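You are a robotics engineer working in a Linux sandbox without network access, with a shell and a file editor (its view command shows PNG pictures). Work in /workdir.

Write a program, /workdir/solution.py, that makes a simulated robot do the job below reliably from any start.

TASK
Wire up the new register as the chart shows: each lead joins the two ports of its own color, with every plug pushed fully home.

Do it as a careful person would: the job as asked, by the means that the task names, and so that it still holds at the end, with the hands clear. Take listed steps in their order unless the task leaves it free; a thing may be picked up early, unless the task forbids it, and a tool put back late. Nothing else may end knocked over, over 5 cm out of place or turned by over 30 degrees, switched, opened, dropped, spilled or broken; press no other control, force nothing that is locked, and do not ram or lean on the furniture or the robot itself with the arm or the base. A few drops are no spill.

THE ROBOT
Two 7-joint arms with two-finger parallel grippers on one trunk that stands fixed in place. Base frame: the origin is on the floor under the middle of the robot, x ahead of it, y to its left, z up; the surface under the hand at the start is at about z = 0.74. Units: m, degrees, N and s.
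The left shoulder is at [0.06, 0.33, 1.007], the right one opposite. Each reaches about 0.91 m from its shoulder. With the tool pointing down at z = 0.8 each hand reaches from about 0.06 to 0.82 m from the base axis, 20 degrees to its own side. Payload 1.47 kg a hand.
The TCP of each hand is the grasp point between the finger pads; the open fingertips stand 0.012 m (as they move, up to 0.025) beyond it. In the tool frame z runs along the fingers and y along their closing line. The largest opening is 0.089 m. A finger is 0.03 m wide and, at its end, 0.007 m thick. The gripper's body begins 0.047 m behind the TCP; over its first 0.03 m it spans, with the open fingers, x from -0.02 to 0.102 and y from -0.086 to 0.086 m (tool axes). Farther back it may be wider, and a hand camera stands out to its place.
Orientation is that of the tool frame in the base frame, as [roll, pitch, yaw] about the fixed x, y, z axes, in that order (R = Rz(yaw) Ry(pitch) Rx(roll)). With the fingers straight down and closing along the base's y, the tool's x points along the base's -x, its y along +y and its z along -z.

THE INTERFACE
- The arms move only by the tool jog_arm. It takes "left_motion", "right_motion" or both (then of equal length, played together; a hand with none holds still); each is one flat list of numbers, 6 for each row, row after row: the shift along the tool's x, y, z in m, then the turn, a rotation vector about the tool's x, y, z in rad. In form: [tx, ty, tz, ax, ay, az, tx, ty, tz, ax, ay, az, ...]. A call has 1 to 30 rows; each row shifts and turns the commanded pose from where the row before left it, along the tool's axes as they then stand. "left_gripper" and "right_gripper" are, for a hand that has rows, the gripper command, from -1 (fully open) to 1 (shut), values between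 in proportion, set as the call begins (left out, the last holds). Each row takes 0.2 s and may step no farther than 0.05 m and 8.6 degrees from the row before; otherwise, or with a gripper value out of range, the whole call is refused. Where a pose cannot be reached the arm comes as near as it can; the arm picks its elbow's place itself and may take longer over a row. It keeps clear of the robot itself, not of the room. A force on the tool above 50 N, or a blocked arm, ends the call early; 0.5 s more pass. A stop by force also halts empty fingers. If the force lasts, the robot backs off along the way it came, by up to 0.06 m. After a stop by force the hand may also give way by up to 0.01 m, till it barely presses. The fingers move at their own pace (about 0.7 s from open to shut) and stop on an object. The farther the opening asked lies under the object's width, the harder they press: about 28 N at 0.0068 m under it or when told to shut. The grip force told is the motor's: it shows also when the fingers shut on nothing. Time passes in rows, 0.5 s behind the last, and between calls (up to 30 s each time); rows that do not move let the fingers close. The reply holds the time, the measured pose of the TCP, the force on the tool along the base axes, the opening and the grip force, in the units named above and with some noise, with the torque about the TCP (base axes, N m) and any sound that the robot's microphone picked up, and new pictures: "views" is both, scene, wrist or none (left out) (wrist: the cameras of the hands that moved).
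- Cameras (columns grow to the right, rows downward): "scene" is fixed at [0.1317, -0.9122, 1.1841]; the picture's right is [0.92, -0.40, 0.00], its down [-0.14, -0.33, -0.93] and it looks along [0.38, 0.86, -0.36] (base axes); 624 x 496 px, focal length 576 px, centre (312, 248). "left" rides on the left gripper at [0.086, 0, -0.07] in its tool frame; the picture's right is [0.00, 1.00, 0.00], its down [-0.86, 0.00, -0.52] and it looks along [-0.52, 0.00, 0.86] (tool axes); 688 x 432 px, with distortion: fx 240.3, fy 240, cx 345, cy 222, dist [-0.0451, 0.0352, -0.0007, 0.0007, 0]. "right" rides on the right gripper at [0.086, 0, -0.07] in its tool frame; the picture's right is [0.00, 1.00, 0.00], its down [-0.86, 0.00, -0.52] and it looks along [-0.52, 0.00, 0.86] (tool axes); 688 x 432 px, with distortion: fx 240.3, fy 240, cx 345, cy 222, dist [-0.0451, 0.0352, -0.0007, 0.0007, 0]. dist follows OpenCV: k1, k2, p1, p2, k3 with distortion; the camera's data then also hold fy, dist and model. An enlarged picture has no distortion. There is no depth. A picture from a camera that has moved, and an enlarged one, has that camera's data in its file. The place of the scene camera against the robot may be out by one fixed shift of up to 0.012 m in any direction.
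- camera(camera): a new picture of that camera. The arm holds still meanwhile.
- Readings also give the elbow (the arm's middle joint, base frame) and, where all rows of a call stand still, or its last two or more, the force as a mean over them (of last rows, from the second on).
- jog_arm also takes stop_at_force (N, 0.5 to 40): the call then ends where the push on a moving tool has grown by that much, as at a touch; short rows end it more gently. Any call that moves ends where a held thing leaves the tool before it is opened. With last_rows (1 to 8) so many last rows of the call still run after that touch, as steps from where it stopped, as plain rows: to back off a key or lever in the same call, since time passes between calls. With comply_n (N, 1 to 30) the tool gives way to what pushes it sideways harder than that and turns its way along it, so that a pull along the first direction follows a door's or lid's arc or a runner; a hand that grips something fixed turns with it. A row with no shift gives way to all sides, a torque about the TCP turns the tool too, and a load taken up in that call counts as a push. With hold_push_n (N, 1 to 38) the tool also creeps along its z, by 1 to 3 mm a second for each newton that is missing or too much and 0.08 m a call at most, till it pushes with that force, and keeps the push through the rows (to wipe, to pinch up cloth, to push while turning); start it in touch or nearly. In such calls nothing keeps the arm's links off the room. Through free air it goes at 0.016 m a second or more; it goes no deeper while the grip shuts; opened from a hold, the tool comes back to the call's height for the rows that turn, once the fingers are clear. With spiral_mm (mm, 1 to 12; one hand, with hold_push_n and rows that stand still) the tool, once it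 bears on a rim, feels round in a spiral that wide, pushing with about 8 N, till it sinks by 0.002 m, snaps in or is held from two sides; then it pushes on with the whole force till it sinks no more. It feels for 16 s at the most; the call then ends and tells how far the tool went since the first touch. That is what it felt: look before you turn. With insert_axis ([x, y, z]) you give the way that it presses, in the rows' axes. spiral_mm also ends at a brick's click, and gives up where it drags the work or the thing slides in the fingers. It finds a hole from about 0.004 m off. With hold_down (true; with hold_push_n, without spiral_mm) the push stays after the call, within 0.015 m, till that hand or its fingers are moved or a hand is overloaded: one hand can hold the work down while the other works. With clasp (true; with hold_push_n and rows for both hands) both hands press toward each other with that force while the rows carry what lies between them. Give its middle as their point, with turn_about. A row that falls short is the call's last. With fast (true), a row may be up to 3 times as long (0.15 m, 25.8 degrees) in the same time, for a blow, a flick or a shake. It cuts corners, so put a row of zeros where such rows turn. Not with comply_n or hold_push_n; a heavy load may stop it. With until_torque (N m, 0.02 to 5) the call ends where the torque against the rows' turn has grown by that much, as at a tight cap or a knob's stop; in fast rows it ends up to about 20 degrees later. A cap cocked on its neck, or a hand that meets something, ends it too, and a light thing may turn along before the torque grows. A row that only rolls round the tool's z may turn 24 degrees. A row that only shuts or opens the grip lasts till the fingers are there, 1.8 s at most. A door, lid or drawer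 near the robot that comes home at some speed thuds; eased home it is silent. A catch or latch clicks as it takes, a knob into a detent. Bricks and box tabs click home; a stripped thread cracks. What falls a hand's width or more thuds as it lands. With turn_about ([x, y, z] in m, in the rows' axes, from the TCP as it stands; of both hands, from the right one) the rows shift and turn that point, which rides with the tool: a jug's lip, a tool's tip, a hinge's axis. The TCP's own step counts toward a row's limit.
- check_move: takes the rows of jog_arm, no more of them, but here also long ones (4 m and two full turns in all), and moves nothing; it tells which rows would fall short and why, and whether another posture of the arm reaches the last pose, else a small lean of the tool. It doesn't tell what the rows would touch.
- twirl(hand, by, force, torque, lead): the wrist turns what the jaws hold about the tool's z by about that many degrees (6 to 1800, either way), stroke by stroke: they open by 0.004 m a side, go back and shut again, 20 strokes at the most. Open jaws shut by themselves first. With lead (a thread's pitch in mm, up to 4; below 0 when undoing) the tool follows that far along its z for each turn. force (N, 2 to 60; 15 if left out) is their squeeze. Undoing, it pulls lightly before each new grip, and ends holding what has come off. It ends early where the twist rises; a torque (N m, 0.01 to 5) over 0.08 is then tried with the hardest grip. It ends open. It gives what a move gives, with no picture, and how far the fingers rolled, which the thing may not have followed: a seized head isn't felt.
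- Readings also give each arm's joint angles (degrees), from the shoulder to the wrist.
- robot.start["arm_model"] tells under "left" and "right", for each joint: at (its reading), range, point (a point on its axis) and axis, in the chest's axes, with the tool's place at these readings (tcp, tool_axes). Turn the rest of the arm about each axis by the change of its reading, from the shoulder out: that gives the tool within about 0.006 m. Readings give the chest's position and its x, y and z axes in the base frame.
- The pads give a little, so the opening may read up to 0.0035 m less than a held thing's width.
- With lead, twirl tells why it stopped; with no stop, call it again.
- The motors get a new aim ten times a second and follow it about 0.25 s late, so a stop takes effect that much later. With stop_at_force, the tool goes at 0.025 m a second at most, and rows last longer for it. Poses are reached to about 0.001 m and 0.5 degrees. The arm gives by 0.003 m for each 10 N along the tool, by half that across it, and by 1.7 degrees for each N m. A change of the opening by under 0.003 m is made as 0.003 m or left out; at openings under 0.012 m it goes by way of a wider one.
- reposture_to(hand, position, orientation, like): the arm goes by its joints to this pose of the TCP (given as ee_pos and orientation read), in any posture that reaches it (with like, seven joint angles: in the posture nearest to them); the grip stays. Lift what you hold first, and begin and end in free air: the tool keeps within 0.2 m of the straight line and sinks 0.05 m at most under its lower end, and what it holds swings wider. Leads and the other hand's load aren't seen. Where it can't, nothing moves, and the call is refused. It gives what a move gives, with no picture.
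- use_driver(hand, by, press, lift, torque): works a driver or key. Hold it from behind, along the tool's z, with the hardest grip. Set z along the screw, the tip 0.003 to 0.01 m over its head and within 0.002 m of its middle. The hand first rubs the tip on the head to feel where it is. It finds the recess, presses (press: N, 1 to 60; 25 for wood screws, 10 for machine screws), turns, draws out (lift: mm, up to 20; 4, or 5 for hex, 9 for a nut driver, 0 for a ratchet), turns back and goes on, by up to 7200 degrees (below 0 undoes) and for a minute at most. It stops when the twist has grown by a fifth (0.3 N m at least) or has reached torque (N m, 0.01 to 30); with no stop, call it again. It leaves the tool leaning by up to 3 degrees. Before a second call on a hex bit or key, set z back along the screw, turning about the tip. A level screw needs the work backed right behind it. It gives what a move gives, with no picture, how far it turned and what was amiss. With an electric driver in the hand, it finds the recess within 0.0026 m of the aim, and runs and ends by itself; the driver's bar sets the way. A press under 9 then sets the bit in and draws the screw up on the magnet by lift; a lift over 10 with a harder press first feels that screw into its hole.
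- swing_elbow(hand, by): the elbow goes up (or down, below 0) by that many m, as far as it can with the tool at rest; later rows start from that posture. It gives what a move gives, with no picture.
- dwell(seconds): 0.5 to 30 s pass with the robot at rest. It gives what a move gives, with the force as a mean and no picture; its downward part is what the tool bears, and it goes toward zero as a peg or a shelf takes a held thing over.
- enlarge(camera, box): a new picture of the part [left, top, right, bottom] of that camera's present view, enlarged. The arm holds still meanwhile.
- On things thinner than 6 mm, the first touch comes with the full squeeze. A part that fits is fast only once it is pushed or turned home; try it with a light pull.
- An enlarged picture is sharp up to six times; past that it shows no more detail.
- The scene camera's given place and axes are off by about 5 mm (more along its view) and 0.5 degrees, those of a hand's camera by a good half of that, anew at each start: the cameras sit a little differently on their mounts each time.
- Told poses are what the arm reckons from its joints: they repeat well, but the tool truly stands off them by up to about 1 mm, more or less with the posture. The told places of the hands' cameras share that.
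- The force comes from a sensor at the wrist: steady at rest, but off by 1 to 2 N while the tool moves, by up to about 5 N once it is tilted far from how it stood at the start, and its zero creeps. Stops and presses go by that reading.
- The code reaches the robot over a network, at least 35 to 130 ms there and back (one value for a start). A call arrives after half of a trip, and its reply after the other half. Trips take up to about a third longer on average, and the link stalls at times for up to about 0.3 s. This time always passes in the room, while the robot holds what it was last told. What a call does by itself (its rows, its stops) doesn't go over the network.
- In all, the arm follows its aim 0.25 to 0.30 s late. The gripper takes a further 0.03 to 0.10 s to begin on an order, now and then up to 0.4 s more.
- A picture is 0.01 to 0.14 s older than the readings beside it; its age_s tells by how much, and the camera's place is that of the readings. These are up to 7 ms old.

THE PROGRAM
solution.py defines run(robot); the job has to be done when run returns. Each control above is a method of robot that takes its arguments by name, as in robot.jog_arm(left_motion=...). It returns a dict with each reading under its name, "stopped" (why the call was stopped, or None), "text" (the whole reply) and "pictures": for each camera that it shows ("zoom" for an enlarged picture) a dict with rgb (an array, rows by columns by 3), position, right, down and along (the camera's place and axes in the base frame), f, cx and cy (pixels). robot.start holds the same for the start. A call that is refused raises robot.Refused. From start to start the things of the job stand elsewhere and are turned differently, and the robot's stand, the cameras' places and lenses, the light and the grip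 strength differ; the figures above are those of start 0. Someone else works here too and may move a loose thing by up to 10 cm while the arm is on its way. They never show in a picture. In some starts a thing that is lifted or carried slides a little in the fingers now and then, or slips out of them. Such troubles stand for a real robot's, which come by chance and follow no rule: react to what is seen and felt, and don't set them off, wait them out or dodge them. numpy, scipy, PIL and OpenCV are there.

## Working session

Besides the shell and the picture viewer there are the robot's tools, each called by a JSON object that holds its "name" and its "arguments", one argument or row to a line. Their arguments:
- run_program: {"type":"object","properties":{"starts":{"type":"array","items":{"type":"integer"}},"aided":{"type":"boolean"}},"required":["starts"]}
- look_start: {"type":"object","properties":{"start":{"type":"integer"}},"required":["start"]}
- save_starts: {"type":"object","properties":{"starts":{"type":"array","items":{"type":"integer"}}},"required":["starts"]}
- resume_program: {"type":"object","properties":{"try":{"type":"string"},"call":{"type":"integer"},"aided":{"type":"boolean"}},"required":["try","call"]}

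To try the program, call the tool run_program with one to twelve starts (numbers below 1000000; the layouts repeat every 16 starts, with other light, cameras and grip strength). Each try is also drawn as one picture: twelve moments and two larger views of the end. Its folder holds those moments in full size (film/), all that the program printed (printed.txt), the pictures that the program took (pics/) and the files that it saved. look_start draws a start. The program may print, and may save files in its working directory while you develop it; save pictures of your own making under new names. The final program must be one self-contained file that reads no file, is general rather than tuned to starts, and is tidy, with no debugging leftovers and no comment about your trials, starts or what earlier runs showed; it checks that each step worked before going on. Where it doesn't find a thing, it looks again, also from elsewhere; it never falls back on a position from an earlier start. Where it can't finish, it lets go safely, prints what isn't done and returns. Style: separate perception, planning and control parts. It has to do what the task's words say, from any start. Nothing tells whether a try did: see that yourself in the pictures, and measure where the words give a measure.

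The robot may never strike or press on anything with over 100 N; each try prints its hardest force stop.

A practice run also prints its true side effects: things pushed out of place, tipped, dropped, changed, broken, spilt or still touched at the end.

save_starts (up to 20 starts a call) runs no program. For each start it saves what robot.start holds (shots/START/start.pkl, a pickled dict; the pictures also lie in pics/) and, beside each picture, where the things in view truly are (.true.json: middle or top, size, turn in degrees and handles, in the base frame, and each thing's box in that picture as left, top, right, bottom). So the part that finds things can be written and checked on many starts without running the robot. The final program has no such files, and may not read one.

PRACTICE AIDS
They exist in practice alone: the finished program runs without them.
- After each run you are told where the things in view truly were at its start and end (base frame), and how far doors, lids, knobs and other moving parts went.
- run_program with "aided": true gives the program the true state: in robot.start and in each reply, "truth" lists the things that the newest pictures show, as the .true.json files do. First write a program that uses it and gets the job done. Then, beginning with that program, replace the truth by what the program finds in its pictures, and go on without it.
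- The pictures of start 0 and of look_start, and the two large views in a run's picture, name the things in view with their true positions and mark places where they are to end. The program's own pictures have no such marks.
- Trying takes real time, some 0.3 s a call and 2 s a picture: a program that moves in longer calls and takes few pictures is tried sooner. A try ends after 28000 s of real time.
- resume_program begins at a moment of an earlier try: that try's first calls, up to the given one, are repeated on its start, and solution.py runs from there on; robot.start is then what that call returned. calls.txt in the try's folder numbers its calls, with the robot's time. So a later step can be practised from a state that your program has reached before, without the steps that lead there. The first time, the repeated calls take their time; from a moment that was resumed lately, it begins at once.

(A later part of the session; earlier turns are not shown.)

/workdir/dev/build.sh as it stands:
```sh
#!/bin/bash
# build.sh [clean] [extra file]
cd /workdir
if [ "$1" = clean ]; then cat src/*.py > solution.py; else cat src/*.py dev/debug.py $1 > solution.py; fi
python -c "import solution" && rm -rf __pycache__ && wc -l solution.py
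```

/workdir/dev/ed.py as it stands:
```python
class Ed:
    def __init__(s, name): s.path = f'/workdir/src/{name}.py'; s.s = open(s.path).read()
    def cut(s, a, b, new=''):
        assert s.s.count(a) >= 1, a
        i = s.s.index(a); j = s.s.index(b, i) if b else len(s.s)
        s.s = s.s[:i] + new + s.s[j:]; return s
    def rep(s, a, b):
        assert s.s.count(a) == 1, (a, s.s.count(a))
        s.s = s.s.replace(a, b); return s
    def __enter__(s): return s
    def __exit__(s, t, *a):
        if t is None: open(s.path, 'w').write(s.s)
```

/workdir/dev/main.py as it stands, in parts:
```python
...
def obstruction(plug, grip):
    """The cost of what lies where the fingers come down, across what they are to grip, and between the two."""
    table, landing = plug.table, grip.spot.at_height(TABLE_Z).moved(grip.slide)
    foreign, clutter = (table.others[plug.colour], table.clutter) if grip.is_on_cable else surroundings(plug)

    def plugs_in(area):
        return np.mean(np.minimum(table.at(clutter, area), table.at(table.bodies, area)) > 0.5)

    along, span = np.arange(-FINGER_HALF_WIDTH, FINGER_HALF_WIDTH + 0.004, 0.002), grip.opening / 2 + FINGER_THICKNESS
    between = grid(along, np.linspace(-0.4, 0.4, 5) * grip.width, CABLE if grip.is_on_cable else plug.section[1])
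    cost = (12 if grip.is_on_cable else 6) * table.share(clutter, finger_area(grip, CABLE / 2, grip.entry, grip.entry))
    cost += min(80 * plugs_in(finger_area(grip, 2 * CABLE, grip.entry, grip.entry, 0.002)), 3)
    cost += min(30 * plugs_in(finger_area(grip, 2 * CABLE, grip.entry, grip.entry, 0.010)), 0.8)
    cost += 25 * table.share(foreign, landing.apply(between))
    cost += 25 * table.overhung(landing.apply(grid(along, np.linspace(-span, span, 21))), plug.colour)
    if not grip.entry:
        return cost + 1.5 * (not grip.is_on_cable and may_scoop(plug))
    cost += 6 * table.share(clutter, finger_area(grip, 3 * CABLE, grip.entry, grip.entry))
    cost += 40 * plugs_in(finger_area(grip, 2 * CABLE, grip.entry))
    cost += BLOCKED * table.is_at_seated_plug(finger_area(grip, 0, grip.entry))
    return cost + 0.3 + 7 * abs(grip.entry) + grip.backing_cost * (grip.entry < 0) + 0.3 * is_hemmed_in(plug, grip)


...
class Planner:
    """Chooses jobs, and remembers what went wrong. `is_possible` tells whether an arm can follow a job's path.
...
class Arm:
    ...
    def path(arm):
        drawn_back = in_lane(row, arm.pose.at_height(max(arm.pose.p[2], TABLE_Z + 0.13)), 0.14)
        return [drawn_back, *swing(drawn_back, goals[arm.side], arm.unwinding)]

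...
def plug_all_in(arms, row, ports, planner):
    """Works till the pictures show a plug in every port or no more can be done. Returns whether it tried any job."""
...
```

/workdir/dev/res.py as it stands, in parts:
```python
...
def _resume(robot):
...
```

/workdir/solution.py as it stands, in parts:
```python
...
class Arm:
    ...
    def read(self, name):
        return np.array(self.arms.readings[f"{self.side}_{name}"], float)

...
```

{"name": "resume_program", "arguments": {
  "try": "062_start237",
  "call": 221,
  "aided": true
}}

```text
start 237: the program ran to its end; ended at 574 s after 80 calls; force stops 0; side effects: none; picture: runs/068_start237/film.png
truly, at the start (base frame, m): white lead middle [0.395, 0.21, 0.743]; white plug middle [0.351, 0.047, 0.746], turned 171.0 degrees; white plug middle [0.398, 0.094, 0.746], turned 171.0 degrees; blue lead middle [0.41, -0.247, 0.744]; blue plug middle [0.477, -0.094, 0.746], turned -31.0 degrees; blue plug middle [0.489, -0.159, 0.746], turned -30.0 degrees; red lead middle [0.327, 0.306, 0.743]; red plug middle [0.31, 0.138, 0.745], turned 180.0 degrees; red plug middle [0.349, 0.192, 0.745], turned 180.0 degrees; green lead middle [0.426, -0.174, 0.743]; green plug middle [0.351, -0.024, 0.745], turned 21.0 degrees; green plug middle [0.407, -0.059, 0.745], turned 22.0 degrees; orange lead middle [0.437, 0.188, 0.743]; orange plug middle [0.429, 0.02, 0.747], turned -156.0 degrees; orange plug middle [0.443, 0.085, 0.747], turned -156.0 degrees; yellow lead middle [0.262, -0.241, 0.743]
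truly, at the end (base frame, m): white lead middle [0.375, 0.327, 0.748]; white plug middle [0.361, 0.099, 0.746], turned -178.0 degrees; white plug middle [0.534, 0.425, 0.776], turned -90.0 degrees; blue lead middle [0.432, 0.114, 0.754]; blue plug middle [0.533, 0.333, 0.776], turned -86.0 degrees; blue plug middle [0.41, -0.123, 0.746], turned -118.0 degrees; red lead middle [0.384, 0.285, 0.748]; red plug middle [0.309, 0.139, 0.745], turned -173.0 degrees; red plug middle [0.533, 0.218, 0.776], turned -90.0 degrees; green lead middle [0.413, -0.077, 0.756]; green plug middle [0.316, 0.095, 0.745], turned -134.0 degrees; green plug middle [0.533, -0.206, 0.776], turned -89.0 degrees; orange lead middle [0.414, -0.17, 0.755]; orange plug middle [0.535, -0.315, 0.776], turned -90.0 degrees; orange plug middle [0.535, -0.066, 0.775], turned -90.0 degrees; yellow lead middle [0.347, -0.317, 0.749]
open ports ['white', 'yellow', 'green', 'red', 'blue']
clock 573.9 calls 80
```

{"name": "resume_program", "arguments": {
  "try": "062_start219",
  "call": 301,
  "aided": true
}}

```text
start 219: the program ran to its end; ended at 633 s after 30 calls; force stops 0; side effects: none; picture: runs/069_start219/film.png
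truly, at the start (base frame, m): white lead middle [0.375, 0.254, 0.743]; white plug middle [0.372, 0.085, 0.746], turned -175.0 degrees; white plug middle [0.406, 0.142, 0.746], turned -175.0 degrees; blue lead middle [0.479, -0.366, 0.743]; blue plug middle [0.458, -0.201, 0.745], turned 1.0 degrees; blue plug middle [0.498, -0.251, 0.745], turned 1.0 degrees; red lead middle [0.312, 0.075, 0.743]; red plug middle [0.283, -0.091, 0.745], turned 176.0 degrees; red plug middle [0.326, -0.04, 0.745], turned 176.0 degrees; green lead middle [0.455, -0.233, 0.743]; green plug middle [0.436, -0.065, 0.745], turned 1.0 degrees; green plug middle [0.476, -0.119, 0.745], turned 1.0 degrees; orange lead middle [0.468, 0.204, 0.743]; orange plug middle [0.456, 0.033, 0.747], turned -178.0 degrees; orange plug middle [0.493, 0.088, 0.747], turned -178.0 degrees; yellow lead middle [0.313, -0.335, 0.743]
truly, at the end (base frame, m): white lead middle [0.369, 0.297, 0.748]; white plug middle [0.372, 0.086, 0.746], turned -171.0 degrees; white plug middle [0.533, 0.375, 0.775], turned -90.0 degrees; blue lead middle [0.41, 0.138, 0.76]; blue plug middle [0.533, 0.285, 0.776], turned -89.0 degrees; blue plug middle [0.532, 0.015, 0.776], turned -87.0 degrees; red lead middle [0.345, 0.115, 0.749]; red plug middle [0.283, -0.091, 0.745], turned 176.0 degrees; red plug middle [0.533, 0.168, 0.776], turned -90.0 degrees; green lead middle [0.403, -0.121, 0.756]; green plug middle [0.463, 0.081, 0.745], turned -32.0 degrees; green plug middle [0.533, -0.255, 0.776], turned -91.0 degrees; orange lead middle [0.345, -0.279, 0.754]; orange plug middle [0.535, -0.365, 0.776], turned -90.0 degrees; orange plug middle [0.364, -0.09, 0.749], turned -36.0 degrees; yellow lead middle [0.351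, -0.385, 0.749]
orange lead: there is no room for the fingers; looking again.
open ports ['white', 'yellow', 'orange', 'green', 'red']
clock 632.9 calls 30
```

```bash
cd /workdir && python dev/rs.py 065 066 067 068 069; grep -h "choose_job\|look_at_grip\|take_hold" runs/06[5-9]*/log.txt | cut -c1-150
```

```text
246 W<-20>!back W<20> R
248 W<-20> Omc
209 Bmc!room Bmc!down
237 OT O
219 O!room Gmc
choose_job: right white[532.0, 105.0]h-72 body[530.0, 110.0] s0 t5 e-20 c0.64 -> Insertion [684.0, 60.0]h0 turns 108 72 cost 0.65 (2.1s)
look_at_grip: white[533.0, 104.0]h-69 obs 0.64 moved [2.1, 1.0, 0.0] [0.0, 0.0, 2.5] (0.5s)
take_hold: entry -20 w 0.0127 z 0.7669 [-5.0, 0.0, 20.9] [-180.0, -5.0, -180.0] (0.4s)
choose_job: right white[537.0, 126.0]h-75 body[536.0, 131.0] s0 t13 e0 c0.40 -> Insertion [684.0, 60.0]h0 turns 105 75 cost 0.73 (2.7s)
look_at_grip: white[538.0, 126.0]h-75 obs 1.50 moved [0.8, 1.1, 0.0] [0.0, 0.0, 0.2] (0.5s)
take_hold: entry 20 w 0.0132 z 0.7689 [-3.9, -0.0, 23.9] [180.0, -13.0, 180.0] (0.4s)
choose_job: right red[447.0, 35.0]h-106 body[448.0, 40.0] s0 t5 e0 c0.00 -> Insertion [684.0, -31.0]h0 turns 74 106 cost 0.30 (1.2s)
look_at_grip: red[448.0, 33.0]h-104 obs 0.00 moved [1.7, 1.1, 0.0] [0.0, 0.0, 1.3] (0.5s)
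take_hold: entry 0 w 0.0181 z 0.7672 [-4.7, 0.0, 22.2] [180.0, -5.0, 180.0] (0.5s)
choose_job: right white[429.0, 32.0]h-99 body[430.0, 37.0] s0 t5 e-20 c0.64 -> Insertion [586.0, 11.0]h0 turns 80 100 cost 0.08 (1.5s)
look_at_grip: white[429.0, 31.0]h-100 obs 0.64 moved [1.2, 0.0, 0.0] [0.0, 0.0, -0.1] (0.6s)
take_hold: entry -20 w 0.0131 z 0.7675 [-4.9, 0.0, 21.5] [-180.0, -5.0, -180.0] (0.4s)
choose_job: left orange[493.0, -19.0]h69 CABLE[475.0, -66.0] s0 t0 rev e0 c0.40 -> PlugMove [437.0, -79.0]h21 turns 68 -48 cost 0.02 (1.1s)
look_at_grip: orange[493.0, -19.0]h69 obs 0.00 moved [-0.5, 4.1, 0.0] [0.0, 0.0, 0.0] (0.4s)
take_hold: entry 0 w 0.0028 z 0.7651 [50.0, -0.9, 16.5] [180.0, 0.0, -1.0] (0.0s)
choose_job: right blue[541.0, -253.0]h54 CABLE[489.0, -328.0] s0 t0 rev e0 c0.64 -> PlugMove [459.0, -133.0]h54 turns 59 -0 cost 0.02 (2.2s)
look_at_grip: blue[541.0, -253.0]h54 obs 4.01 moved [0.5, -0.9, 0.0] [0.0, 0.0, 0.0] (0.5s)
choose_job: right blue[541.0, -253.0]h54 CABLE[479.0, -343.0] s0 t0 rev e0 c0.88 -> PlugMove [459.0, -133.0]h54 turns 53 -0 cost 0.02 (1.9s)
look_at_grip: blue[541.0, -253.0]h54 obs 0.00 moved [0.0, 0.0, 0.0] [0.0, 0.0, 0.0] (0.4s)
take_hold: SETBACK a finger came down on something
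choose_job: right orange[455.0, 26.0]h-55 body[452.0, 30.0] s0 t5 e0 c0.00 -> Tow [534.0, -317.0]h0 turns 125 55 cost 0.14 (2.0s)
look_at_grip: orange[456.0, 23.0]h-54 obs 0.00 moved [2.6, -1.1, -1.5] [0.0, 0.0, 0.9] (0.8s)
take_hold: entry 0 w 0.0172 z 0.7667 [-4.8, 0.0, 20.2] [180.0, -5.0, 180.0] (0.4s)
choose_job: left orange[492.0, -77.0]h40 body[488.0, -80.0] s0 t5 e0 c0.00 -> Insertion [534.0, -65.0]h0 turns -140 -40 cost 0.14 (1.5s)
look_at_grip: orange[492.0, -78.0]h42 obs 0.07 moved [-0.2, -1.1, 0.0] [0.0, 0.0, 1.3] (0.6s)
take_hold: entry 0 w 0.0168 z 0.7663 [-5.0, -0.0, 19.8] [-180.0, -5.0, -180.0] (0.6s)
choose_job: left orange[374.0, -115.0]h41 body[370.0, -118.0] s0 t5 e0 c0.26 -> Insertion [534.0, -116.0]h-0 turns -139 -41 cost 0.17 (1.8s)
look_at_grip: orange[377.0, -117.0]h45 obs 5.66 moved [0.8, -4.3, 0.0] [0.0, 0.0, 4.2] (0.6s)
choose_job: left green[519.0, 22.0]h46 CABLE[468.0, -31.0] s0 t0 e0 c0.58 -> PlugMove [460.0, 82.0]h46 turns -133 -0 cost 0.04 (1.5s)
look_at_grip: green[519.0, 22.0]h46 obs 0.00 moved [0.0, 0.0, 0.0] [0.0, 0.0, 0.0] (0.5s)
take_hold: entry 0 w 0.0037 z 0.7648 [-73.8, -0.9, 18.0] [-180.0, 0.0, -178.9] (0.0s)
```

```bash
cd /workdir && grep -A12 "choose_job" runs/067_start209/log.txt | tail -13 | cut -c1-200; python dev/hv.py 4 067_209:0:1 062_209:4:5
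```

```text
choose_job: right blue[541.0, -253.0]h54 CABLE[479.0, -343.0] s0 t0 rev e0 c0.88 -> PlugMove [459.0, -133.0]h54 turns 53 -0 cost 0.02 (1.9s)
   #18 t270.6 jog12 L [318.6, 499.8, 1006.3] [-180.0, 0.0, 0.1] F[0.2, -0.3, 0.2] w88.8 q[-17.0, -34.0, -13.0, 140.0, -8.0, 73.0, -26.0] R [479.3, -343.4, 829.1] [180.0, 0.1, 53.3] F[0.4, 0.4, 0.2] w1
   #19 enlarge {'camera': 'right', 'box': [250, 46, 437, 283]} [(433, 688, 3)]
look_at_grip: blue[541.0, -253.0]h54 obs 0.00 moved [0.0, 0.0, 0.0] [0.0, 0.0, 0.0] (0.4s)
   #20 t272.1 jog2 R [478.7, -342.9, 804.8] [-179.8, -0.2, 53.2] F[0.0, -0.1, 0.4] w17.6 q[14.0, 7.0, -16.0, 139.0, 4.0, 34.0, -58.0] {'right_gripper': np.float64(0.596)}  
   #21 t274.5 jog1 R [479.4, -342.4, 768.8] [-179.8, -0.2, 53.2] F[-0.2, -0.1, 2.1] w17.6 {'stop_at_force': 4.0}  stopped in row 1 (right hand): the force on the tool changed by as much as was asked; 
   #22 t275.5 jog1 R [479.0, -342.3, 768.7] [179.9, -0.1, 53.2] F[-0.4, 0.1, 3.2] w17.6 {'stop_at_force': 4.0}  stopped in row 1 (right hand): the force on the tool changed by as much as was asked; th
take_hold: SETBACK a finger came down on something
   #23 t276.7 jog2 R [479.2, -342.4, 768.5] [180.0, -0.1, 53.3] F[0.8, -0.2, 2.6] w27.6 q[13.0, 13.0, -14.0, 140.0, 7.0, 28.0, -60.0] {'right_gripper': 0.38}  
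   #24 t278.8 jog1 R [478.9, -342.4, 803.2] [179.9, -0.1, 53.2] F[0.0, 0.4, 0.1] w27.6 {'stop_at_force': 12.0}  
do_job: SETBACK a finger came down on something
   #25 t282.0 jog13 L [401.2, 172.6, 1009.3] [180.0, -16.0, 0.0] F[0.1, 0.0, 0.0] w88.8 q[-3.0, -35.0, 27.0, 143.0, 11.0, 54.0, 16.0] R [400.5, -367.1, 1009.5] [-179.9, -15.9, 0.0] F[-0.6, 0.0, 0.1] w
   #26 camera {'camera': 'left'} [(432, 688, 3)]
067_start209 0  right blue[541.0, -253.0]h54 CABLE[489.0, -328.0] s0 t0 rev e0 c0.64 -> PlugMove [459.0, -133.0]h54 turns 59 -0 cost 0.
067_start209 1  right blue[541.0, -253.0]h54 CABLE[479.0, -343.0] s0 t0 rev e0 c0.88 -> PlugMove [459.0, -133.0]h54 turns 53 -0 cost 0.
062_start209 4  right blue[541.0, -252.0]h54 CABLE[479.0, -343.0] s0 t0 rev e0 c0.89 -> PlugMove [459.0, -132.0]h54 turns 54 -0 cost 0.
062_start209 5  right blue[541.0, -253.0]h54 CABLE[489.0, -329.0] s0 t0 rev e0 c0.71 -> PlugMove [459.0, -133.0]h54 turns 59 -0 cost 0.
```

View /tmp/a.png

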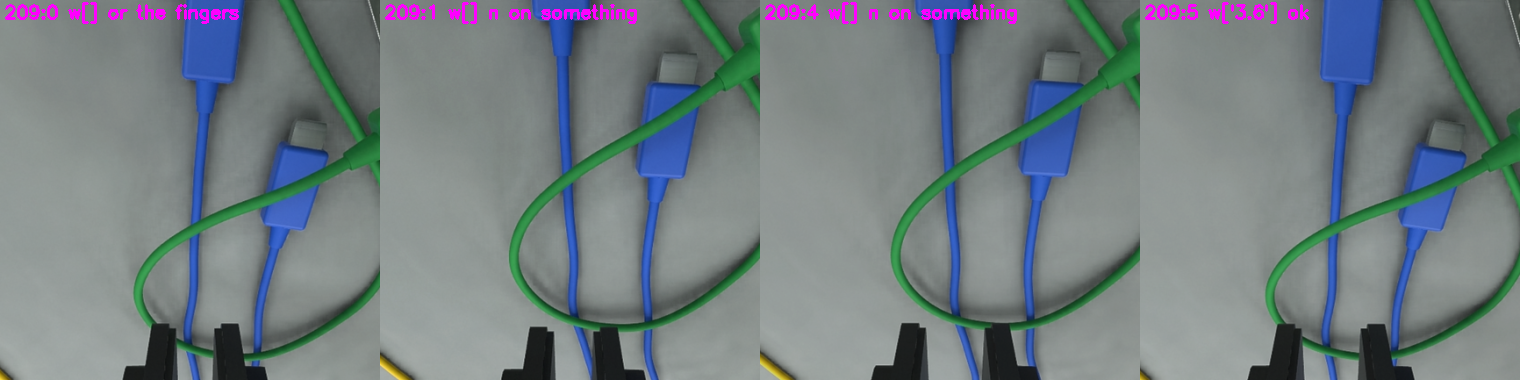

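```bash
cd /workdir && cat > /tmp/e.py <<'E'
import sys; sys.path.insert(0,'dev')
from ed import Ed
with Ed('40_plan') as e:
    e.rep('(12 if grip.is_on_cable else 6) * table.share','6 * table.share')
E
python /tmp/e.py; cat > /tmp/np2.py <<'E'
def _run(robot):
    arms, row, ports = _resume(robot)
    P = Planner(row, ports, functools.partial(arms.can_do, row)); P.strays = {'blue': 0.2, 'orange': 0.1}
    plug_all_in(arms, row, ports, P)
    print('open ports', [p.colour for p in ports if not p.filled])
E
python dev/res.py 064_246:246:2 064_248:265:2 062_237:221:2 062_219:301:2 /tmp/np2.py
```

```text
2338 solution.py
```

{"name": "resume_program", "arguments": {
  "try": "064_start246",
  "call": 246,
  "aided": true
}}

```text
start 246: the program ran to its end; ended at 537 s after 36 calls; force stops 0; side effects: none; picture: runs/070_start246/film.png
truly, at the start (base frame, m): white lead middle [0.48, 0.267, 0.743]; white plug middle [0.531, 0.106, 0.746], turned -156.0 degrees; white plug middle [0.546, 0.171, 0.746], turned -156.0 degrees; blue lead middle [0.628, -0.274, 0.743]; blue plug middle [0.593, -0.112, 0.745], turned 12.0 degrees; blue plug middle [0.643, -0.156, 0.745], turned 12.0 degrees; red lead middle [0.407, 0.231, 0.742]; red plug middle [0.456, 0.069, 0.745], turned -157.0 degrees; red plug middle [0.471, 0.134, 0.745], turned -157.0 degrees; green lead middle [0.459, -0.334, 0.743]; green plug middle [0.518, -0.176, 0.745], turned -26.0 degrees; green plug middle [0.529, -0.242, 0.745], turned -26.0 degrees; orange lead middle [0.611, 0.144, 0.743]; orange plug middle [0.561, -0.019, 0.747], turned 169.0 degrees; orange plug middle [0.61, 0.026, 0.747], turned 169.0 degrees; yellow lead middle [0.406, -0.257, 0.742]
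truly, at the end (base frame, m): white lead middle [0.517, 0.31, 0.749]; white plug middle [0.532, 0.106, 0.746], turned -159.0 degrees; white plug middle [0.684, 0.375, 0.776], turned -90.0 degrees; blue lead middle [0.56, 0.146, 0.757]; blue plug middle [0.683, 0.284, 0.776], turned -89.0 degrees; blue plug middle [0.683, 0.016, 0.776], turned -91.0 degrees; red lead middle [0.512, 0.216, 0.75]; red plug middle [0.455, 0.066, 0.745], turned -155.0 degrees; red plug middle [0.683, 0.168, 0.776], turned -90.0 degrees; green lead middle [0.52, -0.3, 0.749]; green plug middle [0.53, -0.16, 0.745], turned -42.0 degrees; green plug middle [0.683, -0.255, 0.776], turned -90.0 degrees; orange lead middle [0.526, -0.231, 0.752]; orange plug middle [0.685, -0.365, 0.776], turned -90.0 degrees; orange plug middle [0.581, -0.035, 0.747], turned -38.0 degrees; yellow lead middle [0.518, -0.328, 0.75]
orange lead: a finger came down on something; looking again.
open ports ['white', 'yellow', 'orange', 'green', 'red']
clock 536.9 calls 36
```

{"name": "resume_program", "arguments": {
  "try": "064_start248",
  "call": 265,
  "aided": true
}}

```text
start 248: the program ran to its end; ended at 656 s after 63 calls; force stops 0; side effects: none; picture: runs/071_start248/film.png
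truly, at the start (base frame, m): white lead middle [0.457, 0.093, 0.743]; white plug middle [0.389, -0.061, 0.746], turned 162.0 degrees; white plug middle [0.442, -0.022, 0.746], turned 162.0 degrees; blue lead middle [0.504, -0.37, 0.743]; blue plug middle [0.486, -0.203, 0.745], turned 0.0 degrees; blue plug middle [0.525, -0.256, 0.745], turned 0.0 degrees; red lead middle [0.345, 0.127, 0.743]; red plug middle [0.343, -0.042, 0.745], turned -175.0 degrees; red plug middle [0.377, 0.015, 0.745], turned -175.0 degrees; green lead middle [0.478, -0.247, 0.743]; green plug middle [0.488, -0.081, 0.745], turned -4.0 degrees; green plug middle [0.524, -0.138, 0.745], turned -4.0 degrees; orange lead middle [0.54, 0.17, 0.743]; orange plug middle [0.502, 0.003, 0.747], turned 173.0 degrees; orange plug middle [0.547, 0.052, 0.747], turned 173.0 degrees; yellow lead middle [0.326, -0.334, 0.743]
truly, at the end (base frame, m): white lead middle [0.486, 0.226, 0.751]; white plug middle [0.449, 0.029, 0.746], turned 176.0 degrees; white plug middle [0.584, 0.325, 0.776], turned -90.0 degrees; blue lead middle [0.462, 0.085, 0.757]; blue plug middle [0.583, 0.234, 0.776], turned -88.0 degrees; blue plug middle [0.583, -0.034, 0.776], turned -90.0 degrees; red lead middle [0.45, 0.168, 0.75]; red plug middle [0.362, 0.007, 0.745], turned 164.0 degrees; red plug middle [0.583, 0.118, 0.776], turned -91.0 degrees; green lead middle [0.445, -0.295, 0.747]; green plug middle [0.475, -0.111, 0.745], turned -5.0 degrees; green plug middle [0.583, -0.305, 0.776], turned -90.0 degrees; orange lead middle [0.456, -0.282, 0.755]; orange plug middle [0.585, -0.415, 0.776], turned -90.0 degrees; orange plug middle [0.585, -0.166, 0.776], turned -90.0 degrees; yellow lead middle [0.401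, -0.42, 0.749]
open ports ['yellow', 'white', 'green', 'red']
clock 655.8 calls 63
```

{"name": "resume_program", "arguments": {
  "try": "062_start237",
  "call": 221,
  "aided": true
}}

```text
start 237: the program ran to its end; ended at 545 s after 59 calls; force stops 0; side effects: none; picture: runs/072_start237/film.png
truly, at the start (base frame, m): white lead middle [0.395, 0.21, 0.743]; white plug middle [0.351, 0.047, 0.746], turned 171.0 degrees; white plug middle [0.398, 0.094, 0.746], turned 171.0 degrees; blue lead middle [0.41, -0.247, 0.744]; blue plug middle [0.477, -0.094, 0.746], turned -31.0 degrees; blue plug middle [0.489, -0.159, 0.746], turned -30.0 degrees; red lead middle [0.327, 0.306, 0.743]; red plug middle [0.31, 0.138, 0.745], turned 180.0 degrees; red plug middle [0.349, 0.192, 0.745], turned 180.0 degrees; green lead middle [0.426, -0.174, 0.743]; green plug middle [0.351, -0.024, 0.745], turned 21.0 degrees; green plug middle [0.407, -0.059, 0.745], turned 22.0 degrees; orange lead middle [0.437, 0.188, 0.743]; orange plug middle [0.429, 0.02, 0.747], turned -156.0 degrees; orange plug middle [0.443, 0.085, 0.747], turned -156.0 degrees; yellow lead middle [0.262, -0.241, 0.743]
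truly, at the end (base frame, m): white lead middle [0.376, 0.329, 0.748]; white plug middle [0.354, 0.103, 0.746], turned 178.0 degrees; white plug middle [0.534, 0.425, 0.776], turned -90.0 degrees; blue lead middle [0.4, 0.134, 0.758]; blue plug middle [0.533, 0.333, 0.776], turned -86.0 degrees; blue plug middle [0.355, -0.036, 0.75], turned -11.0 degrees; red lead middle [0.384, 0.286, 0.747]; red plug middle [0.286, 0.142, 0.745], turned 171.0 degrees; red plug middle [0.533, 0.218, 0.776], turned -90.0 degrees; green lead middle [0.394, -0.047, 0.782]; green plug middle [0.303, 0.111, 0.751], turned -105.0 degrees; green plug middle [0.533, -0.204, 0.776], turned -94.0 degrees; orange lead middle [0.428, 0.191, 0.743]; orange plug middle [0.392, 0.022, 0.747], turned -173.0 degrees; orange plug middle [0.442, 0.094, 0.747], turned -147.0 degrees; yellow lead middle [0.353, -0.305, 0.749]
blue lead: the fingers did not get a clean hold; looking again.
blue lead: the plug did not go in; looking again.
open ports ['white', 'yellow', 'orange', 'green', 'orange', 'red', 'blue']
clock 544.8 calls 59
```

```bash
cd /workdir && python dev/rs.py 070 071 072; grep -h -A1 "choose_job\|look_at_grip\|take_hold" runs/07[0-2]*/log.txt | grep -v "^--" | sed -E 's/ \[[-0-9., ]*\]//g; s/q\[[^]]*\]//g' | cut -c1-150
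```

```text
246 Omc!down Omc
248 Omc O
237 B<-60>!hold B<60>!in
choose_job: right orange[499.0, -157.0]h57 CABLE[461.0, -220.0] s0 t0 rev e0 c0.73 -> PlugMoveh17 turns 60 -40 cost 0.02 (1.8s)
   #9 t479.7 jog12 L F[-0.1, 0.1, -0.3] w88.8  R F[-0.4, -0.2, -0.6] w11.9  {'right_gripper': np.float64(0.742)}  
look_at_grip: orange[499.0, -157.0]h57 obs 0.44 moved (0.5s)
   #11 t481.3 jog2 R F[-0.2, -0.1, -0.3] w11.9  {'right_gripper': np.float64(0.742)}  
take_hold: SETBACK a finger came down on something
   #15 t486.9 jog2 R F[-0.9, 0.1, 0.4] w21.6  {'right_gripper': 0.515}  
choose_job: right orange[500.0, -157.0]h60 CABLE[454.0, -237.0] s0 t0 rev e0 c0.88 -> PlugMoveh18 turns 57 -42 cost 0.02 (1.8s)
   #24 t499.7 jog12 L F[-0.2, 0.5, 0.1] w88.8  R F[-0.3, 0.1, -0.4] w11.1  {'right_gripper': np.float64(0.752)}  
look_at_grip: orange[500.0, -157.0]h60 obs 0.41 moved (0.4s)
   #26 t501.2 jog2 R F[-0.5, 0.1, -0.2] w11.1  {'right_gripper': np.float64(0.752)}  
take_hold: entry 0 w 0.0035 z 0.7654 (0.0s)
   #29 t508.8 jog4 R F[-0.4, -0.1, -0.6] w3.5  {'stop_at_force': 6.0}  
choose_job: left orange[488.0, -27.0]h64 CABLE[468.0, -73.0] s0 t0 rev e0 c1.48 -> PlugMoveh39 turns 69 -26 cost 0.02 (1.6s)
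   #9 t561.3 jog12 L F[-0.1, 0.1, 0.2] w12.4  R F[0.0, 0.1, 0.6] w88.8  {'left_gripper': np.float64(0.729)}  
look_at_grip: orange[488.0, -27.0]h64 obs 0.03 moved (0.5s)
   #11 t562.8 jog1 L F[-0.4, 0.4, -0.1] w12.4   
look_at_grip: orange[488.0, -27.0]h64 obs 0.74 moved (0.5s)
   #13 t564.5 jog2 L F[-0.2, 0.3, 0.6] w12.4  {'left_gripper': np.float64(0.729)}  
take_hold: entry 0 w 0.0023 z 0.7651 (0.0s)
   #17 t573.3 jog4 L F[0.0, 0.2, 0.2] w2.3  {'stop_at_force': 6.0}  
choose_job: left orange[438.0, -83.0]h58 body[435.0, -87.0] s0 t5 e0 c0.28 -> Insertionh0 turns -122 -58 cost 0.63 (1.5s)
   #26 t603.0 jog17 L F[0.3, 0.2, -0.1] w27.1  R F[0.0, -0.4, 0.5] w88.8  {'left_gripper': np.float64(0.393)}  
look_at_grip: orange[439.0, -81.0]h56 obs 0.00 moved (0.6s)
   #28 t604.9 jog2 L F[0.0, -0.1, -0.1] w27.1  {'left_gripper': np.float64(0.393)}  
take_hold: entry 0 w 0.0173 z 0.7669 (0.6s)
   #32 t612.5 jog2 L F[-0.1, -0.1, -0.2] w17.3  {'stop_at_force': 6.0}  
choose_job: right blue[409.0, -122.0]h-30 body[405.0, -119.0] s0 t5 e-60 c1.71 -> Insertionh0 turns 150 30 cost 0.15 (2.0s)
   #6 t437.1 jog22 L F[0.0, -0.3, -0.4] w88.9  R F[-0.3, -0.3, -0.1] w27.7  {'right_gripper': np.float64(0.371)}  
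look_at_grip: blue[410.0, -125.0]h-29 obs 2.72 moved (0.7s)
   #8 t439.1 jog3 R F[0.0, -0.5, 0.1] w22.6  {'right_gripper': np.float64(0.483)}  
take_hold: SETBACK the fingers did not get a clean hold
   #13 t447.3 jog2 R F[-0.5, -0.4, -0.1] w28.1  {'right_gripper': 0.371}  
choose_job: left blue[453.0, -110.0]h-8 body[448.0, -110.0] s0 t5 e50 c0.95 -> Insertionh0 turns -188 8 cost 0.19 (2.2s)
   #19 t465.9 jog28 L F[0.0, -0.8, -0.3] w27.7  R F[-0.3, -0.2, 0.1] w88.9  {'left_gripper': np.float64(0.371)}  
look_at_grip: blue[453.0, -111.0]h-8 obs 2.40 moved (0.5s)
   #21 t467.8 jog3 L F[0.2, -1.1, -0.5] w22.6  {'left_gripper': np.float64(0.483)}  
take_hold: entry 60 w 0.0179 z 0.7711 (1.1s)
   #31 t485.6 jog5 L F[0.7, -0.6, -1.0] w17.9  {'stop_at_force': 6.0}  
```

```bash
cd /workdir && cat > /tmp/e.py <<'E'
import sys; sys.path.insert(0,'dev')
from ed import Ed
with Ed('50_control') as e:
    e.rep('''            except Setback as setback:
                print(f"{port.colour} lead''','''            except (Setback, arms.robot.Refused) as setback:
                print(f"{port.colour} lead''')
E
python /tmp/e.py; cp -r src old/src_v19; dev/build.sh clean; awk 'length>120' solution.py; python -m pyflakes solution.py 2>&1 | head; python - <<'E'
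import ast,re,collections
s=open('/workdir/solution.py').read(); t=ast.parse(s)
names=set()
for n in ast.walk(t):
    if isinstance(n,(ast.FunctionDef,ast.ClassDef)): names.add(n.name)
    if isinstance(n,ast.Name) and isinstance(n.ctx,ast.Store): names.add(n.id)
    if isinstance(n,ast.Attribute) and isinstance(n.ctx,ast.Store): names.add(n.attr)
    if isinstance(n,ast.alias): names.add(n.asname or n.name)
c=collections.Counter(re.findall(r'\w+',s))
print('once:',[n for n in names if c[n]<2])
for f in ast.walk(t):
    if isinstance(f,ast.FunctionDef):
        used={n.id for n in ast.walk(f) if isinstance(n,ast.Name) and isinstance(n.ctx,ast.Load)}
        st={n.id for n in ast.walk(f) if isinstance(n,ast.Name) and isinstance(n.ctx,ast.Store)}|{a.arg for a in f.args.args}
        u=st-used-{'_','self'}
        if u: print(f.name,u)
E
grep -n -i "truth\|open(\|pickle\|debug\|trial\b\|start [0-9]\|TODO\|sleep" solution.py | head; grep -n -B4 "^# Perception: cameras" solution.py; grep -n "print(" solution.py
```

```text
2233 solution.py
python3.13: No module named pyflakes
once: ['__matmul__', 'run']
carrying_path {'row', 'lifted'}
334:        def misses(trial):
335:            return ((outline.pixels(view, place(trial))[0] - targets) * normals).sum(1)
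348:    """Of the trial values, those for which the shade is brightest inside the outline against outside."""
856:    def contrast(trial):
857:        pixels, normals = corners.pixels(view, expected @ displaced(shape, trial[0], 0, trial[1]))
859:        return np.nansum(pairs @ (1, 1, -1, -1)) * (0.85 if trial[1] else 1) * (1 - 10 * abs(trial[0]))
209-
210-class LiesOtherwise(Setback):
211-    """The fingers feel that a plug lies on its side where it was taken to lie flat, or the other way round."""
212-# ----------------------------------------------------------------------------
213:# Perception: cameras and outline fitting
2176:                print(f"{job.plug.colour} lead: {setback}; looking again.")
2192:                print(f"{port.colour} lead: {setback}; it is still to be pressed home.")
2223:    print(f"Not done: {'; '.join(faults)}." if faults else "All leads are plugged in and pressed home.")
```

```bash
cd /workdir && printf '\n\n' | cat - src/10_camera.py > /tmp/c.py && cp /tmp/c.py src/10_camera.py && dev/build.sh clean && grep -n -B3 "^# [A-Z]" solution.py | grep -v "^--" | awk -F'[-:]' '{print}' | cut -c1-60 | head -70 | grep -v "^[0-9]*-$" | grep -v "# ---"; cp solution.py old/final_v19.py; md5sum solution.py
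```

```text
2235 solution.py
24-from scipy.spatial.transform import Rotation
27:# The things of the job and the hand
68-X, Y, Z = np.eye(3)
71:# Geometry
215:# Perception: cameras and outline fitting
396:# Perception: colours and ports
503:# Perception: plugs and cables
881:# Planning: poses and paths of the hand
1174:# Planning: grips
1305:# Planning: places
1467:# Planning: what to do next
1610:# Control: the arms
1741:# Control: looking
1874:# Control: picking up, laying down and plugging in
2158:# The whole job
dfe41ee7457b4786017439fff000376b  solution.py
```

{"name": "run_program", "arguments": {
  "starts": [1008,1009,1010,1011,1012,1013,1014,1015]
}}

```text
start 1008: the program ran to its end; ended at 1068 s after 614 calls; force stops 0; side effects: none; picture: runs/073_start1008/film.png
truly, at the start (base frame, m): white lead middle [0.402, 0.199, 0.743]; white plug middle [0.426, 0.032, 0.746], turned -166.0 degrees; white plug middle [0.451, 0.094, 0.746], turned -166.0 degrees; blue lead middle [0.531, -0.299, 0.743]; blue plug middle [0.492, -0.135, 0.745], turned 8.0 degrees; blue plug middle [0.537, -0.184, 0.745], turned 8.0 degrees; red lead middle [0.327, 0.037, 0.743]; red plug middle [0.344, -0.131, 0.745], turned -168.0 degrees; red plug middle [0.371, -0.07, 0.745], turned -168.0 degrees; green lead middle [0.405, -0.393, 0.743]; green plug middle [0.425, -0.226, 0.745], turned -13.0 degrees; green plug middle [0.45, -0.287, 0.745], turned -13.0 degrees; orange lead middle [0.493, 0.157, 0.743]; orange plug middle [0.526, -0.011, 0.747], turned -163.0 degrees; orange plug middle [0.548, 0.052, 0.747], turned -163.0 degrees; yellow lead middle [0.351, -0.403, 0.744]
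truly, at the end (base frame, m): white lead middle [0.473, 0.174, 0.755]; white plug middle [0.584, 0.01, 0.776], turned -90.0 degrees; white plug middle [0.584, 0.325, 0.776], turned -90.0 degrees; blue lead middle [0.464, 0.084, 0.763]; blue plug middle [0.583, 0.235, 0.776], turned -90.0 degrees; blue plug middle [0.583, -0.034, 0.776], turned -90.0 degrees; red lead middle [0.454, 0.04, 0.754]; red plug middle [0.583, -0.078, 0.776], turned -90.0 degrees; red plug middle [0.583, 0.118, 0.775], turned -90.0 degrees; green lead middle [0.461, -0.234, 0.755]; green plug middle [0.583, -0.305, 0.775], turned -90.0 degrees; green plug middle [0.583, -0.122, 0.776], turned -90.0 degrees; orange lead middle [0.466, -0.258, 0.755]; orange plug middle [0.585, -0.415, 0.776], turned -90.0 degrees; orange plug middle [0.585, -0.166, 0.776], turned -90.0 degrees; yellow lead middle [0.478, -0.373, 0.755]
All leads are plugged in and pressed home.

start 1009: the program ran to its end; ended at 1520 s after 860 calls; force stops 0; side effects: none; picture: runs/073_start1009/film.png
truly, at the start (base frame, m): white lead middle [0.457, 0.227, 0.743]; white plug middle [0.429, 0.061, 0.746], turned 177.0 degrees; white plug middle [0.471, 0.112, 0.746], turned 177.0 degrees; blue lead middle [0.455, -0.395, 0.743]; blue plug middle [0.541, -0.253, 0.745], turned -37.0 degrees; blue plug middle [0.542, -0.316, 0.745], turned -38.0 degrees; red lead middle [0.363, 0.145, 0.743]; red plug middle [0.334, -0.021, 0.745], turned 176.0 degrees; red plug middle [0.377, 0.03, 0.745], turned 176.0 degrees; green lead middle [0.538, -0.255, 0.745]; green plug middle [0.478, -0.102, 0.745], turned 21.0 degrees; green plug middle [0.534, -0.138, 0.745], turned 21.0 degrees;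 orange lead middle [0.52, 0.154, 0.743]; orange plug middle [0.509, -0.016, 0.747], turned -178.0 degrees; orange plug middle [0.546, 0.039, 0.747], turned -178.0 degrees; yellow lead middle [0.373, -0.365, 0.744]
truly, at the end (base frame, m): white lead middle [0.475, 0.176, 0.755]; white plug middle [0.584, 0.01, 0.776], turned -90.0 degrees; white plug middle [0.584, 0.325, 0.776], turned -90.0 degrees; blue lead middle [0.467, 0.12, 0.759]; blue plug middle [0.583, 0.235, 0.775], turned -90.0 degrees; blue plug middle [0.583, -0.034, 0.776], turned -90.0 degrees; red lead middle [0.454, 0.037, 0.752]; red plug middle [0.583, -0.078, 0.776], turned -90.0 degrees; red plug middle [0.583, 0.118, 0.776], turned -90.0 degrees; green lead middle [0.477, -0.211, 0.756]; green plug middle [0.583, -0.305, 0.776], turned -90.0 degrees; green plug middle [0.583, -0.122, 0.775], turned -90.0 degrees; orange lead middle [0.467, -0.298, 0.755]; orange plug middle [0.585, -0.415, 0.776], turned -90.0 degrees; orange plug middle [0.585, -0.166, 0.776], turned -90.0 degrees; yellow lead middle [0.469, -0.365, 0.754]
blue lead: there is no room for the fingers; looking again.
blue lead: it is no longer where it lay; looking again.
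white lead: the fingers did not get a clean hold; looking again.
white lead: it was held back on the way; looking again.
white lead: the plug did not go in; looking again.
white lead: the fingers did not get a clean hold; looking again.
white lead: the fingers did not get a clean hold; looking again.
All leads are plugged in and pressed home.

start 1010: the program ran to its end; ended at 1053 s after 569 calls; force stops 0; side effects: none; picture: runs/073_start1010/film.png
truly, at the start (base frame, m): white lead middle [0.498, 0.234, 0.743]; white plug middle [0.467, 0.062, 0.746], turned 175.0 degrees; white plug middle [0.509, 0.128, 0.746], turned 172.0 degrees; blue lead middle [0.547, -0.282, 0.743]; blue plug middle [0.545, -0.114, 0.745], turned -5.0 degrees; blue plug middle [0.579, -0.171, 0.745], turned -5.0 degrees; red lead middle [0.367, 0.131, 0.743]; red plug middle [0.387, -0.036, 0.745], turned -167.0 degrees; red plug middle [0.413, 0.025, 0.745], turned -167.0 degrees; green lead middle [0.455, -0.309, 0.743]; green plug middle [0.465, -0.14, 0.745], turned -9.0 degrees; green plug middle [0.495, -0.2, 0.745], turned -9.0 degrees; orange lead middle [0.549, 0.201, 0.744]; orange plug middle [0.537, 0.032, 0.747], turned -179.0 degrees; orange plug middle [0.575, 0.084, 0.747], turned -178.0 degrees; yellow lead middle [0.37, -0.316, 0.743]
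truly, at the end (base frame, m): white lead middle [0.534, 0.213, 0.754]; white plug middle [0.634, 0.06, 0.776], turned -90.0 degrees; white plug middle [0.634, 0.375, 0.776], turned -90.0 degrees; blue lead middle [0.515, 0.154, 0.759]; blue plug middle [0.633, 0.285, 0.776], turned -90.0 degrees; blue plug middle [0.633, 0.016, 0.776], turned -90.0 degrees; red lead middle [0.505, 0.092, 0.753]; red plug middle [0.633, -0.028, 0.776], turned -90.0 degrees; red plug middle [0.633, 0.168, 0.776], turned -90.0 degrees; green lead middle [0.503, -0.185, 0.753]; green plug middle [0.633, -0.072, 0.776], turned -90.0 degrees; green plug middle [0.633, -0.255, 0.776], turned -90.0 degrees; orange lead middle [0.512, -0.258, 0.757]; orange plug middle [0.635, -0.365, 0.776], turned -90.0 degrees; orange plug middle [0.635, -0.116, 0.776], turned -90.0 degrees; yellow lead middle [0.519, -0.312, 0.757]
All leads are plugged in and pressed home.

start 1011: the program ran to its end; ended at 1356 s after 730 calls; force stops 1, the hardest at 54 N; side effects: none; picture: runs/073_start1011/film.png
truly, at the start (base frame, m): white lead middle [0.584, 0.041, 0.743]; white plug middle [0.507, -0.111, 0.746], turned 164.0 degrees; white plug middle [0.553, -0.065, 0.747], turned 150.0 degrees; blue lead middle [0.634, -0.375, 0.743]; blue plug middle [0.579, -0.218, 0.745], turned 20.0 degrees; blue plug middle [0.634, -0.256, 0.745], turned 20.0 degrees; red lead middle [0.41, 0.041, 0.742]; red plug middle [0.437, -0.125, 0.745], turned -165.0 degrees; red plug middle [0.461, -0.063, 0.745], turned -165.0 degrees; green lead middle [0.515, -0.47, 0.743]; green plug middle [0.51, -0.302, 0.745], turned -4.0 degrees; green plug middle [0.545, -0.358, 0.745],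 turned -4.0 degrees; orange lead middle [0.562, 0.092, 0.745]; orange plug middle [0.62, -0.065, 0.747], turned -150.0 degrees; orange plug middle [0.632, -0.006, 0.747], turned -157.0 degrees; yellow lead middle [0.451, -0.43, 0.743]
truly, at the end (base frame, m): white lead middle [0.62, 0.063, 0.763]; white plug middle [0.684, -0.09, 0.776], turned 16.0 degrees; white plug middle [0.684, 0.225, 0.776], turned -90.0 degrees; blue lead middle [0.572, -0.035, 0.759]; blue plug middle [0.683, 0.135, 0.776], turned -90.0 degrees; blue plug middle [0.683, -0.134, 0.776], turned -90.0 degrees; red lead middle [0.557, -0.058, 0.756]; red plug middle [0.683, -0.178, 0.776], turned -90.0 degrees; red plug middle [0.683, 0.018, 0.776], turned -90.0 degrees; green lead middle [0.552, -0.335, 0.755]; green plug middle [0.683, -0.222, 0.776], turned -90.0 degrees; green plug middle [0.683, -0.405, 0.776], turned -90.0 degrees; orange lead middle [0.557, -0.383, 0.754]; orange plug middle [0.685, -0.515, 0.776], turned -90.0 degrees; orange plug middle [0.685, -0.266, 0.776], turned -90.0 degrees; yellow lead middle [0.57, -0.472, 0.757]
orange lead: the fingers did not get a clean hold; looking again.
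All leads are plugged in and pressed home.

start 1012: the program ran to its end; ended at 1181 s after 655 calls; force stops 0; side effects: none; picture: runs/073_start1012/film.png
truly, at the start (base frame, m): white lead middle [0.348, 0.159, 0.753]; white plug middle [0.43, 0.02, 0.746], turned -85.0 degrees; white plug middle [0.429, 0.075, 0.746], turned 102.0 degrees; blue lead middle [0.458, -0.337, 0.743]; blue plug middle [0.496, -0.173, 0.745], turned -18.0 degrees; blue plug middle [0.515, -0.236, 0.745], turned -20.0 degrees; red lead middle [0.269, 0.195, 0.724]; red plug middle [0.346, 0.033, 0.745], turned -155.0 degrees; red plug middle [0.334, 0.138, 0.746], turned -162.0 degrees; green lead middle [0.401, -0.342, 0.743]; green plug middle [0.372, -0.176, 0.745], turned 4.0 degrees; green plug middle [0.415, -0.227, 0.745], turned 3.0 degrees; orange lead middle [0.48, 0.094, 0.743]; orange plug middle [0.501, -0.076, 0.747], turned -167.0 degrees; orange plug middle [0.527, -0.014, 0.747], turned -167.0 degrees; yellow lead middle [0.282, -0.411, 0.736]
truly, at the end (base frame, m): white lead middle [0.472, 0.177, 0.759]; white plug middle [0.584, 0.01, 0.776], turned -90.0 degrees; white plug middle [0.584, 0.325, 0.776], turned -49.0 degrees; blue lead middle [0.506, 0.055, 0.759]; blue plug middle [0.583, 0.235, 0.776], turned -90.0 degrees; blue plug middle [0.583, -0.034, 0.776], turned 90.0 degrees; red lead middle [0.454, 0.037, 0.751]; red plug middle [0.583, -0.078, 0.776], turned -90.0 degrees; red plug middle [0.583, 0.118, 0.775], turned -90.0 degrees; green lead middle [0.531, -0.155, 0.763]; green plug middle [0.583, -0.122, 0.776], turned 90.0 degrees; green plug middle [0.583, -0.305, 0.776], turned -90.0 degrees; orange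 lead middle [0.46, -0.283, 0.757]; orange plug middle [0.585, -0.166, 0.776], turned 90.0 degrees; orange plug middle [0.585, -0.415, 0.776], turned -90.0 degrees; yellow lead middle [0.47, -0.374, 0.759]
blue lead: there is no room for the fingers; looking again.
All leads are plugged in and pressed home.

start 1013: the program ran to its end; ended at 1054 s after 592 calls; force stops 0; side effects: none; picture: runs/073_start1013/film.png
truly, at the start (base frame, m): white lead middle [0.455, 0.025, 0.743]; white plug middle [0.441, -0.137, 0.746], turned 171.0 degrees; white plug middle [0.488, -0.09, 0.746], turned 171.0 degrees; blue lead middle [0.519, -0.347, 0.743]; blue plug middle [0.5, -0.18, 0.745], turned 1.0 degrees; blue plug middle [0.54, -0.234, 0.745], turned 1.0 degrees; red lead middle [0.334, 0.128, 0.743]; red plug middle [0.352, -0.04, 0.745], turned -168.0 degrees; red plug middle [0.379, 0.021, 0.745], turned -168.0 degrees; green lead middle [0.425, -0.339, 0.743]; green plug middle [0.39, -0.175, 0.745], turned 6.0 degrees; green plug middle [0.434, -0.224, 0.745], turned 6.0 degrees; orange lead middle [0.553, 0.16, 0.743]; orange plug middle [0.501, 0.005, 0.747], turned 155.0 degrees; orange plug middle [0.559, 0.037, 0.747], turned 155.0 degrees; yellow lead middle [0.373, -0.362, 0.743]
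truly, at the end (base frame, m): white lead middle [0.471, 0.159, 0.758]; white plug middle [0.584, 0.01, 0.776], turned -90.0 degrees; white plug middle [0.584, 0.325, 0.776], turned -90.0 degrees; blue lead middle [0.471, 0.086, 0.763]; blue plug middle [0.583, 0.235, 0.776], turned -90.0 degrees; blue plug middle [0.583, -0.034, 0.775], turned -90.0 degrees; red lead middle [0.455, 0.041, 0.753]; red plug middle [0.583, -0.078, 0.776], turned -90.0 degrees; red plug middle [0.583, 0.118, 0.776], turned -90.0 degrees; green lead middle [0.453, -0.235, 0.753]; green plug middle [0.583, -0.122, 0.776], turned -90.0 degrees; green plug middle [0.583, -0.305, 0.776], turned -90.0 degrees; orange lead middle [0.457, -0.29, 0.756]; orange plug middle [0.585, -0.415, 0.776], turned -90.0 degrees; orange plug middle [0.585, -0.166, 0.776], turned -90.0 degrees; yellow lead middle [0.47, -0.372, 0.758]
orange lead: it was held back on the way; looking again.
All leads are plugged in and pressed home.

start 1014: the program ran to its end; ended at 1182 s after 656 calls; force stops 0; side effects: none; picture: runs/073_start1014/film.png
truly, at the start (base frame, m): white lead middle [0.48, 0.267, 0.743]; white plug middle [0.531, 0.106, 0.746], turned -156.0 degrees; white plug middle [0.546, 0.171, 0.746], turned -156.0 degrees; blue lead middle [0.628, -0.274, 0.743]; blue plug middle [0.593, -0.112, 0.745], turned 12.0 degrees; blue plug middle [0.643, -0.156, 0.745], turned 12.0 degrees; red lead middle [0.407, 0.231, 0.742]; red plug middle [0.456, 0.069, 0.745], turned -157.0 degrees; red plug middle [0.471, 0.134, 0.745], turned -157.0 degrees; green lead middle [0.459, -0.334, 0.743]; green plug middle [0.518, -0.176, 0.745], turned -26.0 degrees; green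 plug middle [0.529, -0.242, 0.745], turned -26.0 degrees; orange lead middle [0.611, 0.144, 0.743]; orange plug middle [0.561, -0.019, 0.747], turned 169.0 degrees; orange plug middle [0.61, 0.026, 0.747], turned 169.0 degrees; yellow lead middle [0.406, -0.257, 0.742]
truly, at the end (base frame, m): white lead middle [0.573, 0.224, 0.754]; white plug middle [0.684, 0.06, 0.776], turned -90.0 degrees; white plug middle [0.684, 0.375, 0.776], turned -90.0 degrees; blue lead middle [0.56, 0.143, 0.759]; blue plug middle [0.684, 0.285, 0.776], turned -90.0 degrees; blue plug middle [0.683, 0.016, 0.776], turned -90.0 degrees; red lead middle [0.554, 0.091, 0.754]; red plug middle [0.683, -0.028, 0.776], turned -90.0 degrees; red plug middle [0.683, 0.168, 0.776], turned -90.0 degrees; green lead middle [0.553, -0.185, 0.756]; green plug middle [0.683, -0.072, 0.776], turned -90.0 degrees; green plug middle [0.683, -0.255, 0.776], turned -90.0 degrees; orange lead middle [0.557, -0.232, 0.756]; orange plug middle [0.685, -0.365, 0.776], turned -90.0 degrees; orange plug middle [0.685, -0.116, 0.776], turned -90.0 degrees; yellow lead middle [0.57, -0.323, 0.758]
white lead: it was held back on the way; looking again.
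green lead: it was held back on the way; looking again.
green lead: it was held back on the way; looking again.
All leads are plugged in and pressed home.

start 1015: the program ran to its end; ended at 991 s after 556 calls; force stops 0; side effects: none; picture: runs/073_start1015/film.png
truly, at the start (base frame, m): white lead middle [0.355, 0.015, 0.743]; white plug middle [0.375, -0.151, 0.746], turned -170.0 degrees; white plug middle [0.401, -0.094, 0.746], turned -166.0 degrees; blue lead middle [0.549, -0.261, 0.743]; blue plug middle [0.463, -0.123, 0.745], turned 36.0 degrees; blue plug middle [0.527, -0.144, 0.745], turned 36.0 degrees; red lead middle [0.285, 0.119, 0.736]; red plug middle [0.336, -0.04, 0.745], turned -158.0 degrees; red plug middle [0.352, 0.024, 0.746], turned -155.0 degrees; green lead middle [0.47, -0.387, 0.743]; green plug middle [0.39, -0.239, 0.745], turned 23.0 degrees; green plug middle [0.447, -0.274, 0.745], turned 23.0 degrees; orange lead middle [0.542, 0.1, 0.743]; orange plug middle [0.513, -0.068, 0.747], turned 176.0 degrees; orange plug middle [0.556, -0.017, 0.747], turned 176.0 degrees; yellow lead middle [0.365, -0.457, 0.743]
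truly, at the end (base frame, m): white lead middle [0.47, 0.123, 0.758]; white plug middle [0.584, -0.04, 0.776], turned -90.0 degrees; white plug middle [0.584, 0.275, 0.776], turned -89.0 degrees; blue lead middle [0.464, 0.054, 0.754]; blue plug middle [0.583, 0.185, 0.775], turned -90.0 degrees; blue plug middle [0.583, -0.084, 0.776], turned -90.0 degrees; red lead middle [0.452, -0.02, 0.754]; red plug middle [0.583, -0.128, 0.776], turned -90.0 degrees; red plug middle [0.583, 0.068, 0.776], turned -90.0 degrees; green lead middle [0.453, -0.287, 0.755]; green plug middle [0.583, -0.172, 0.776], turned -90.0 degrees; green plug middle [0.583, -0.355, 0.776], turned -90.0 degrees; orange lead middle [0.458, -0.332, 0.755]; orange plug middle [0.585, -0.465, 0.776], turned -90.0 degrees; orange plug middle [0.585, -0.216, 0.776], turned -90.0 degrees; yellow lead middle [0.47, -0.422, 0.758]
All leads are plugged in and pressed home.
```

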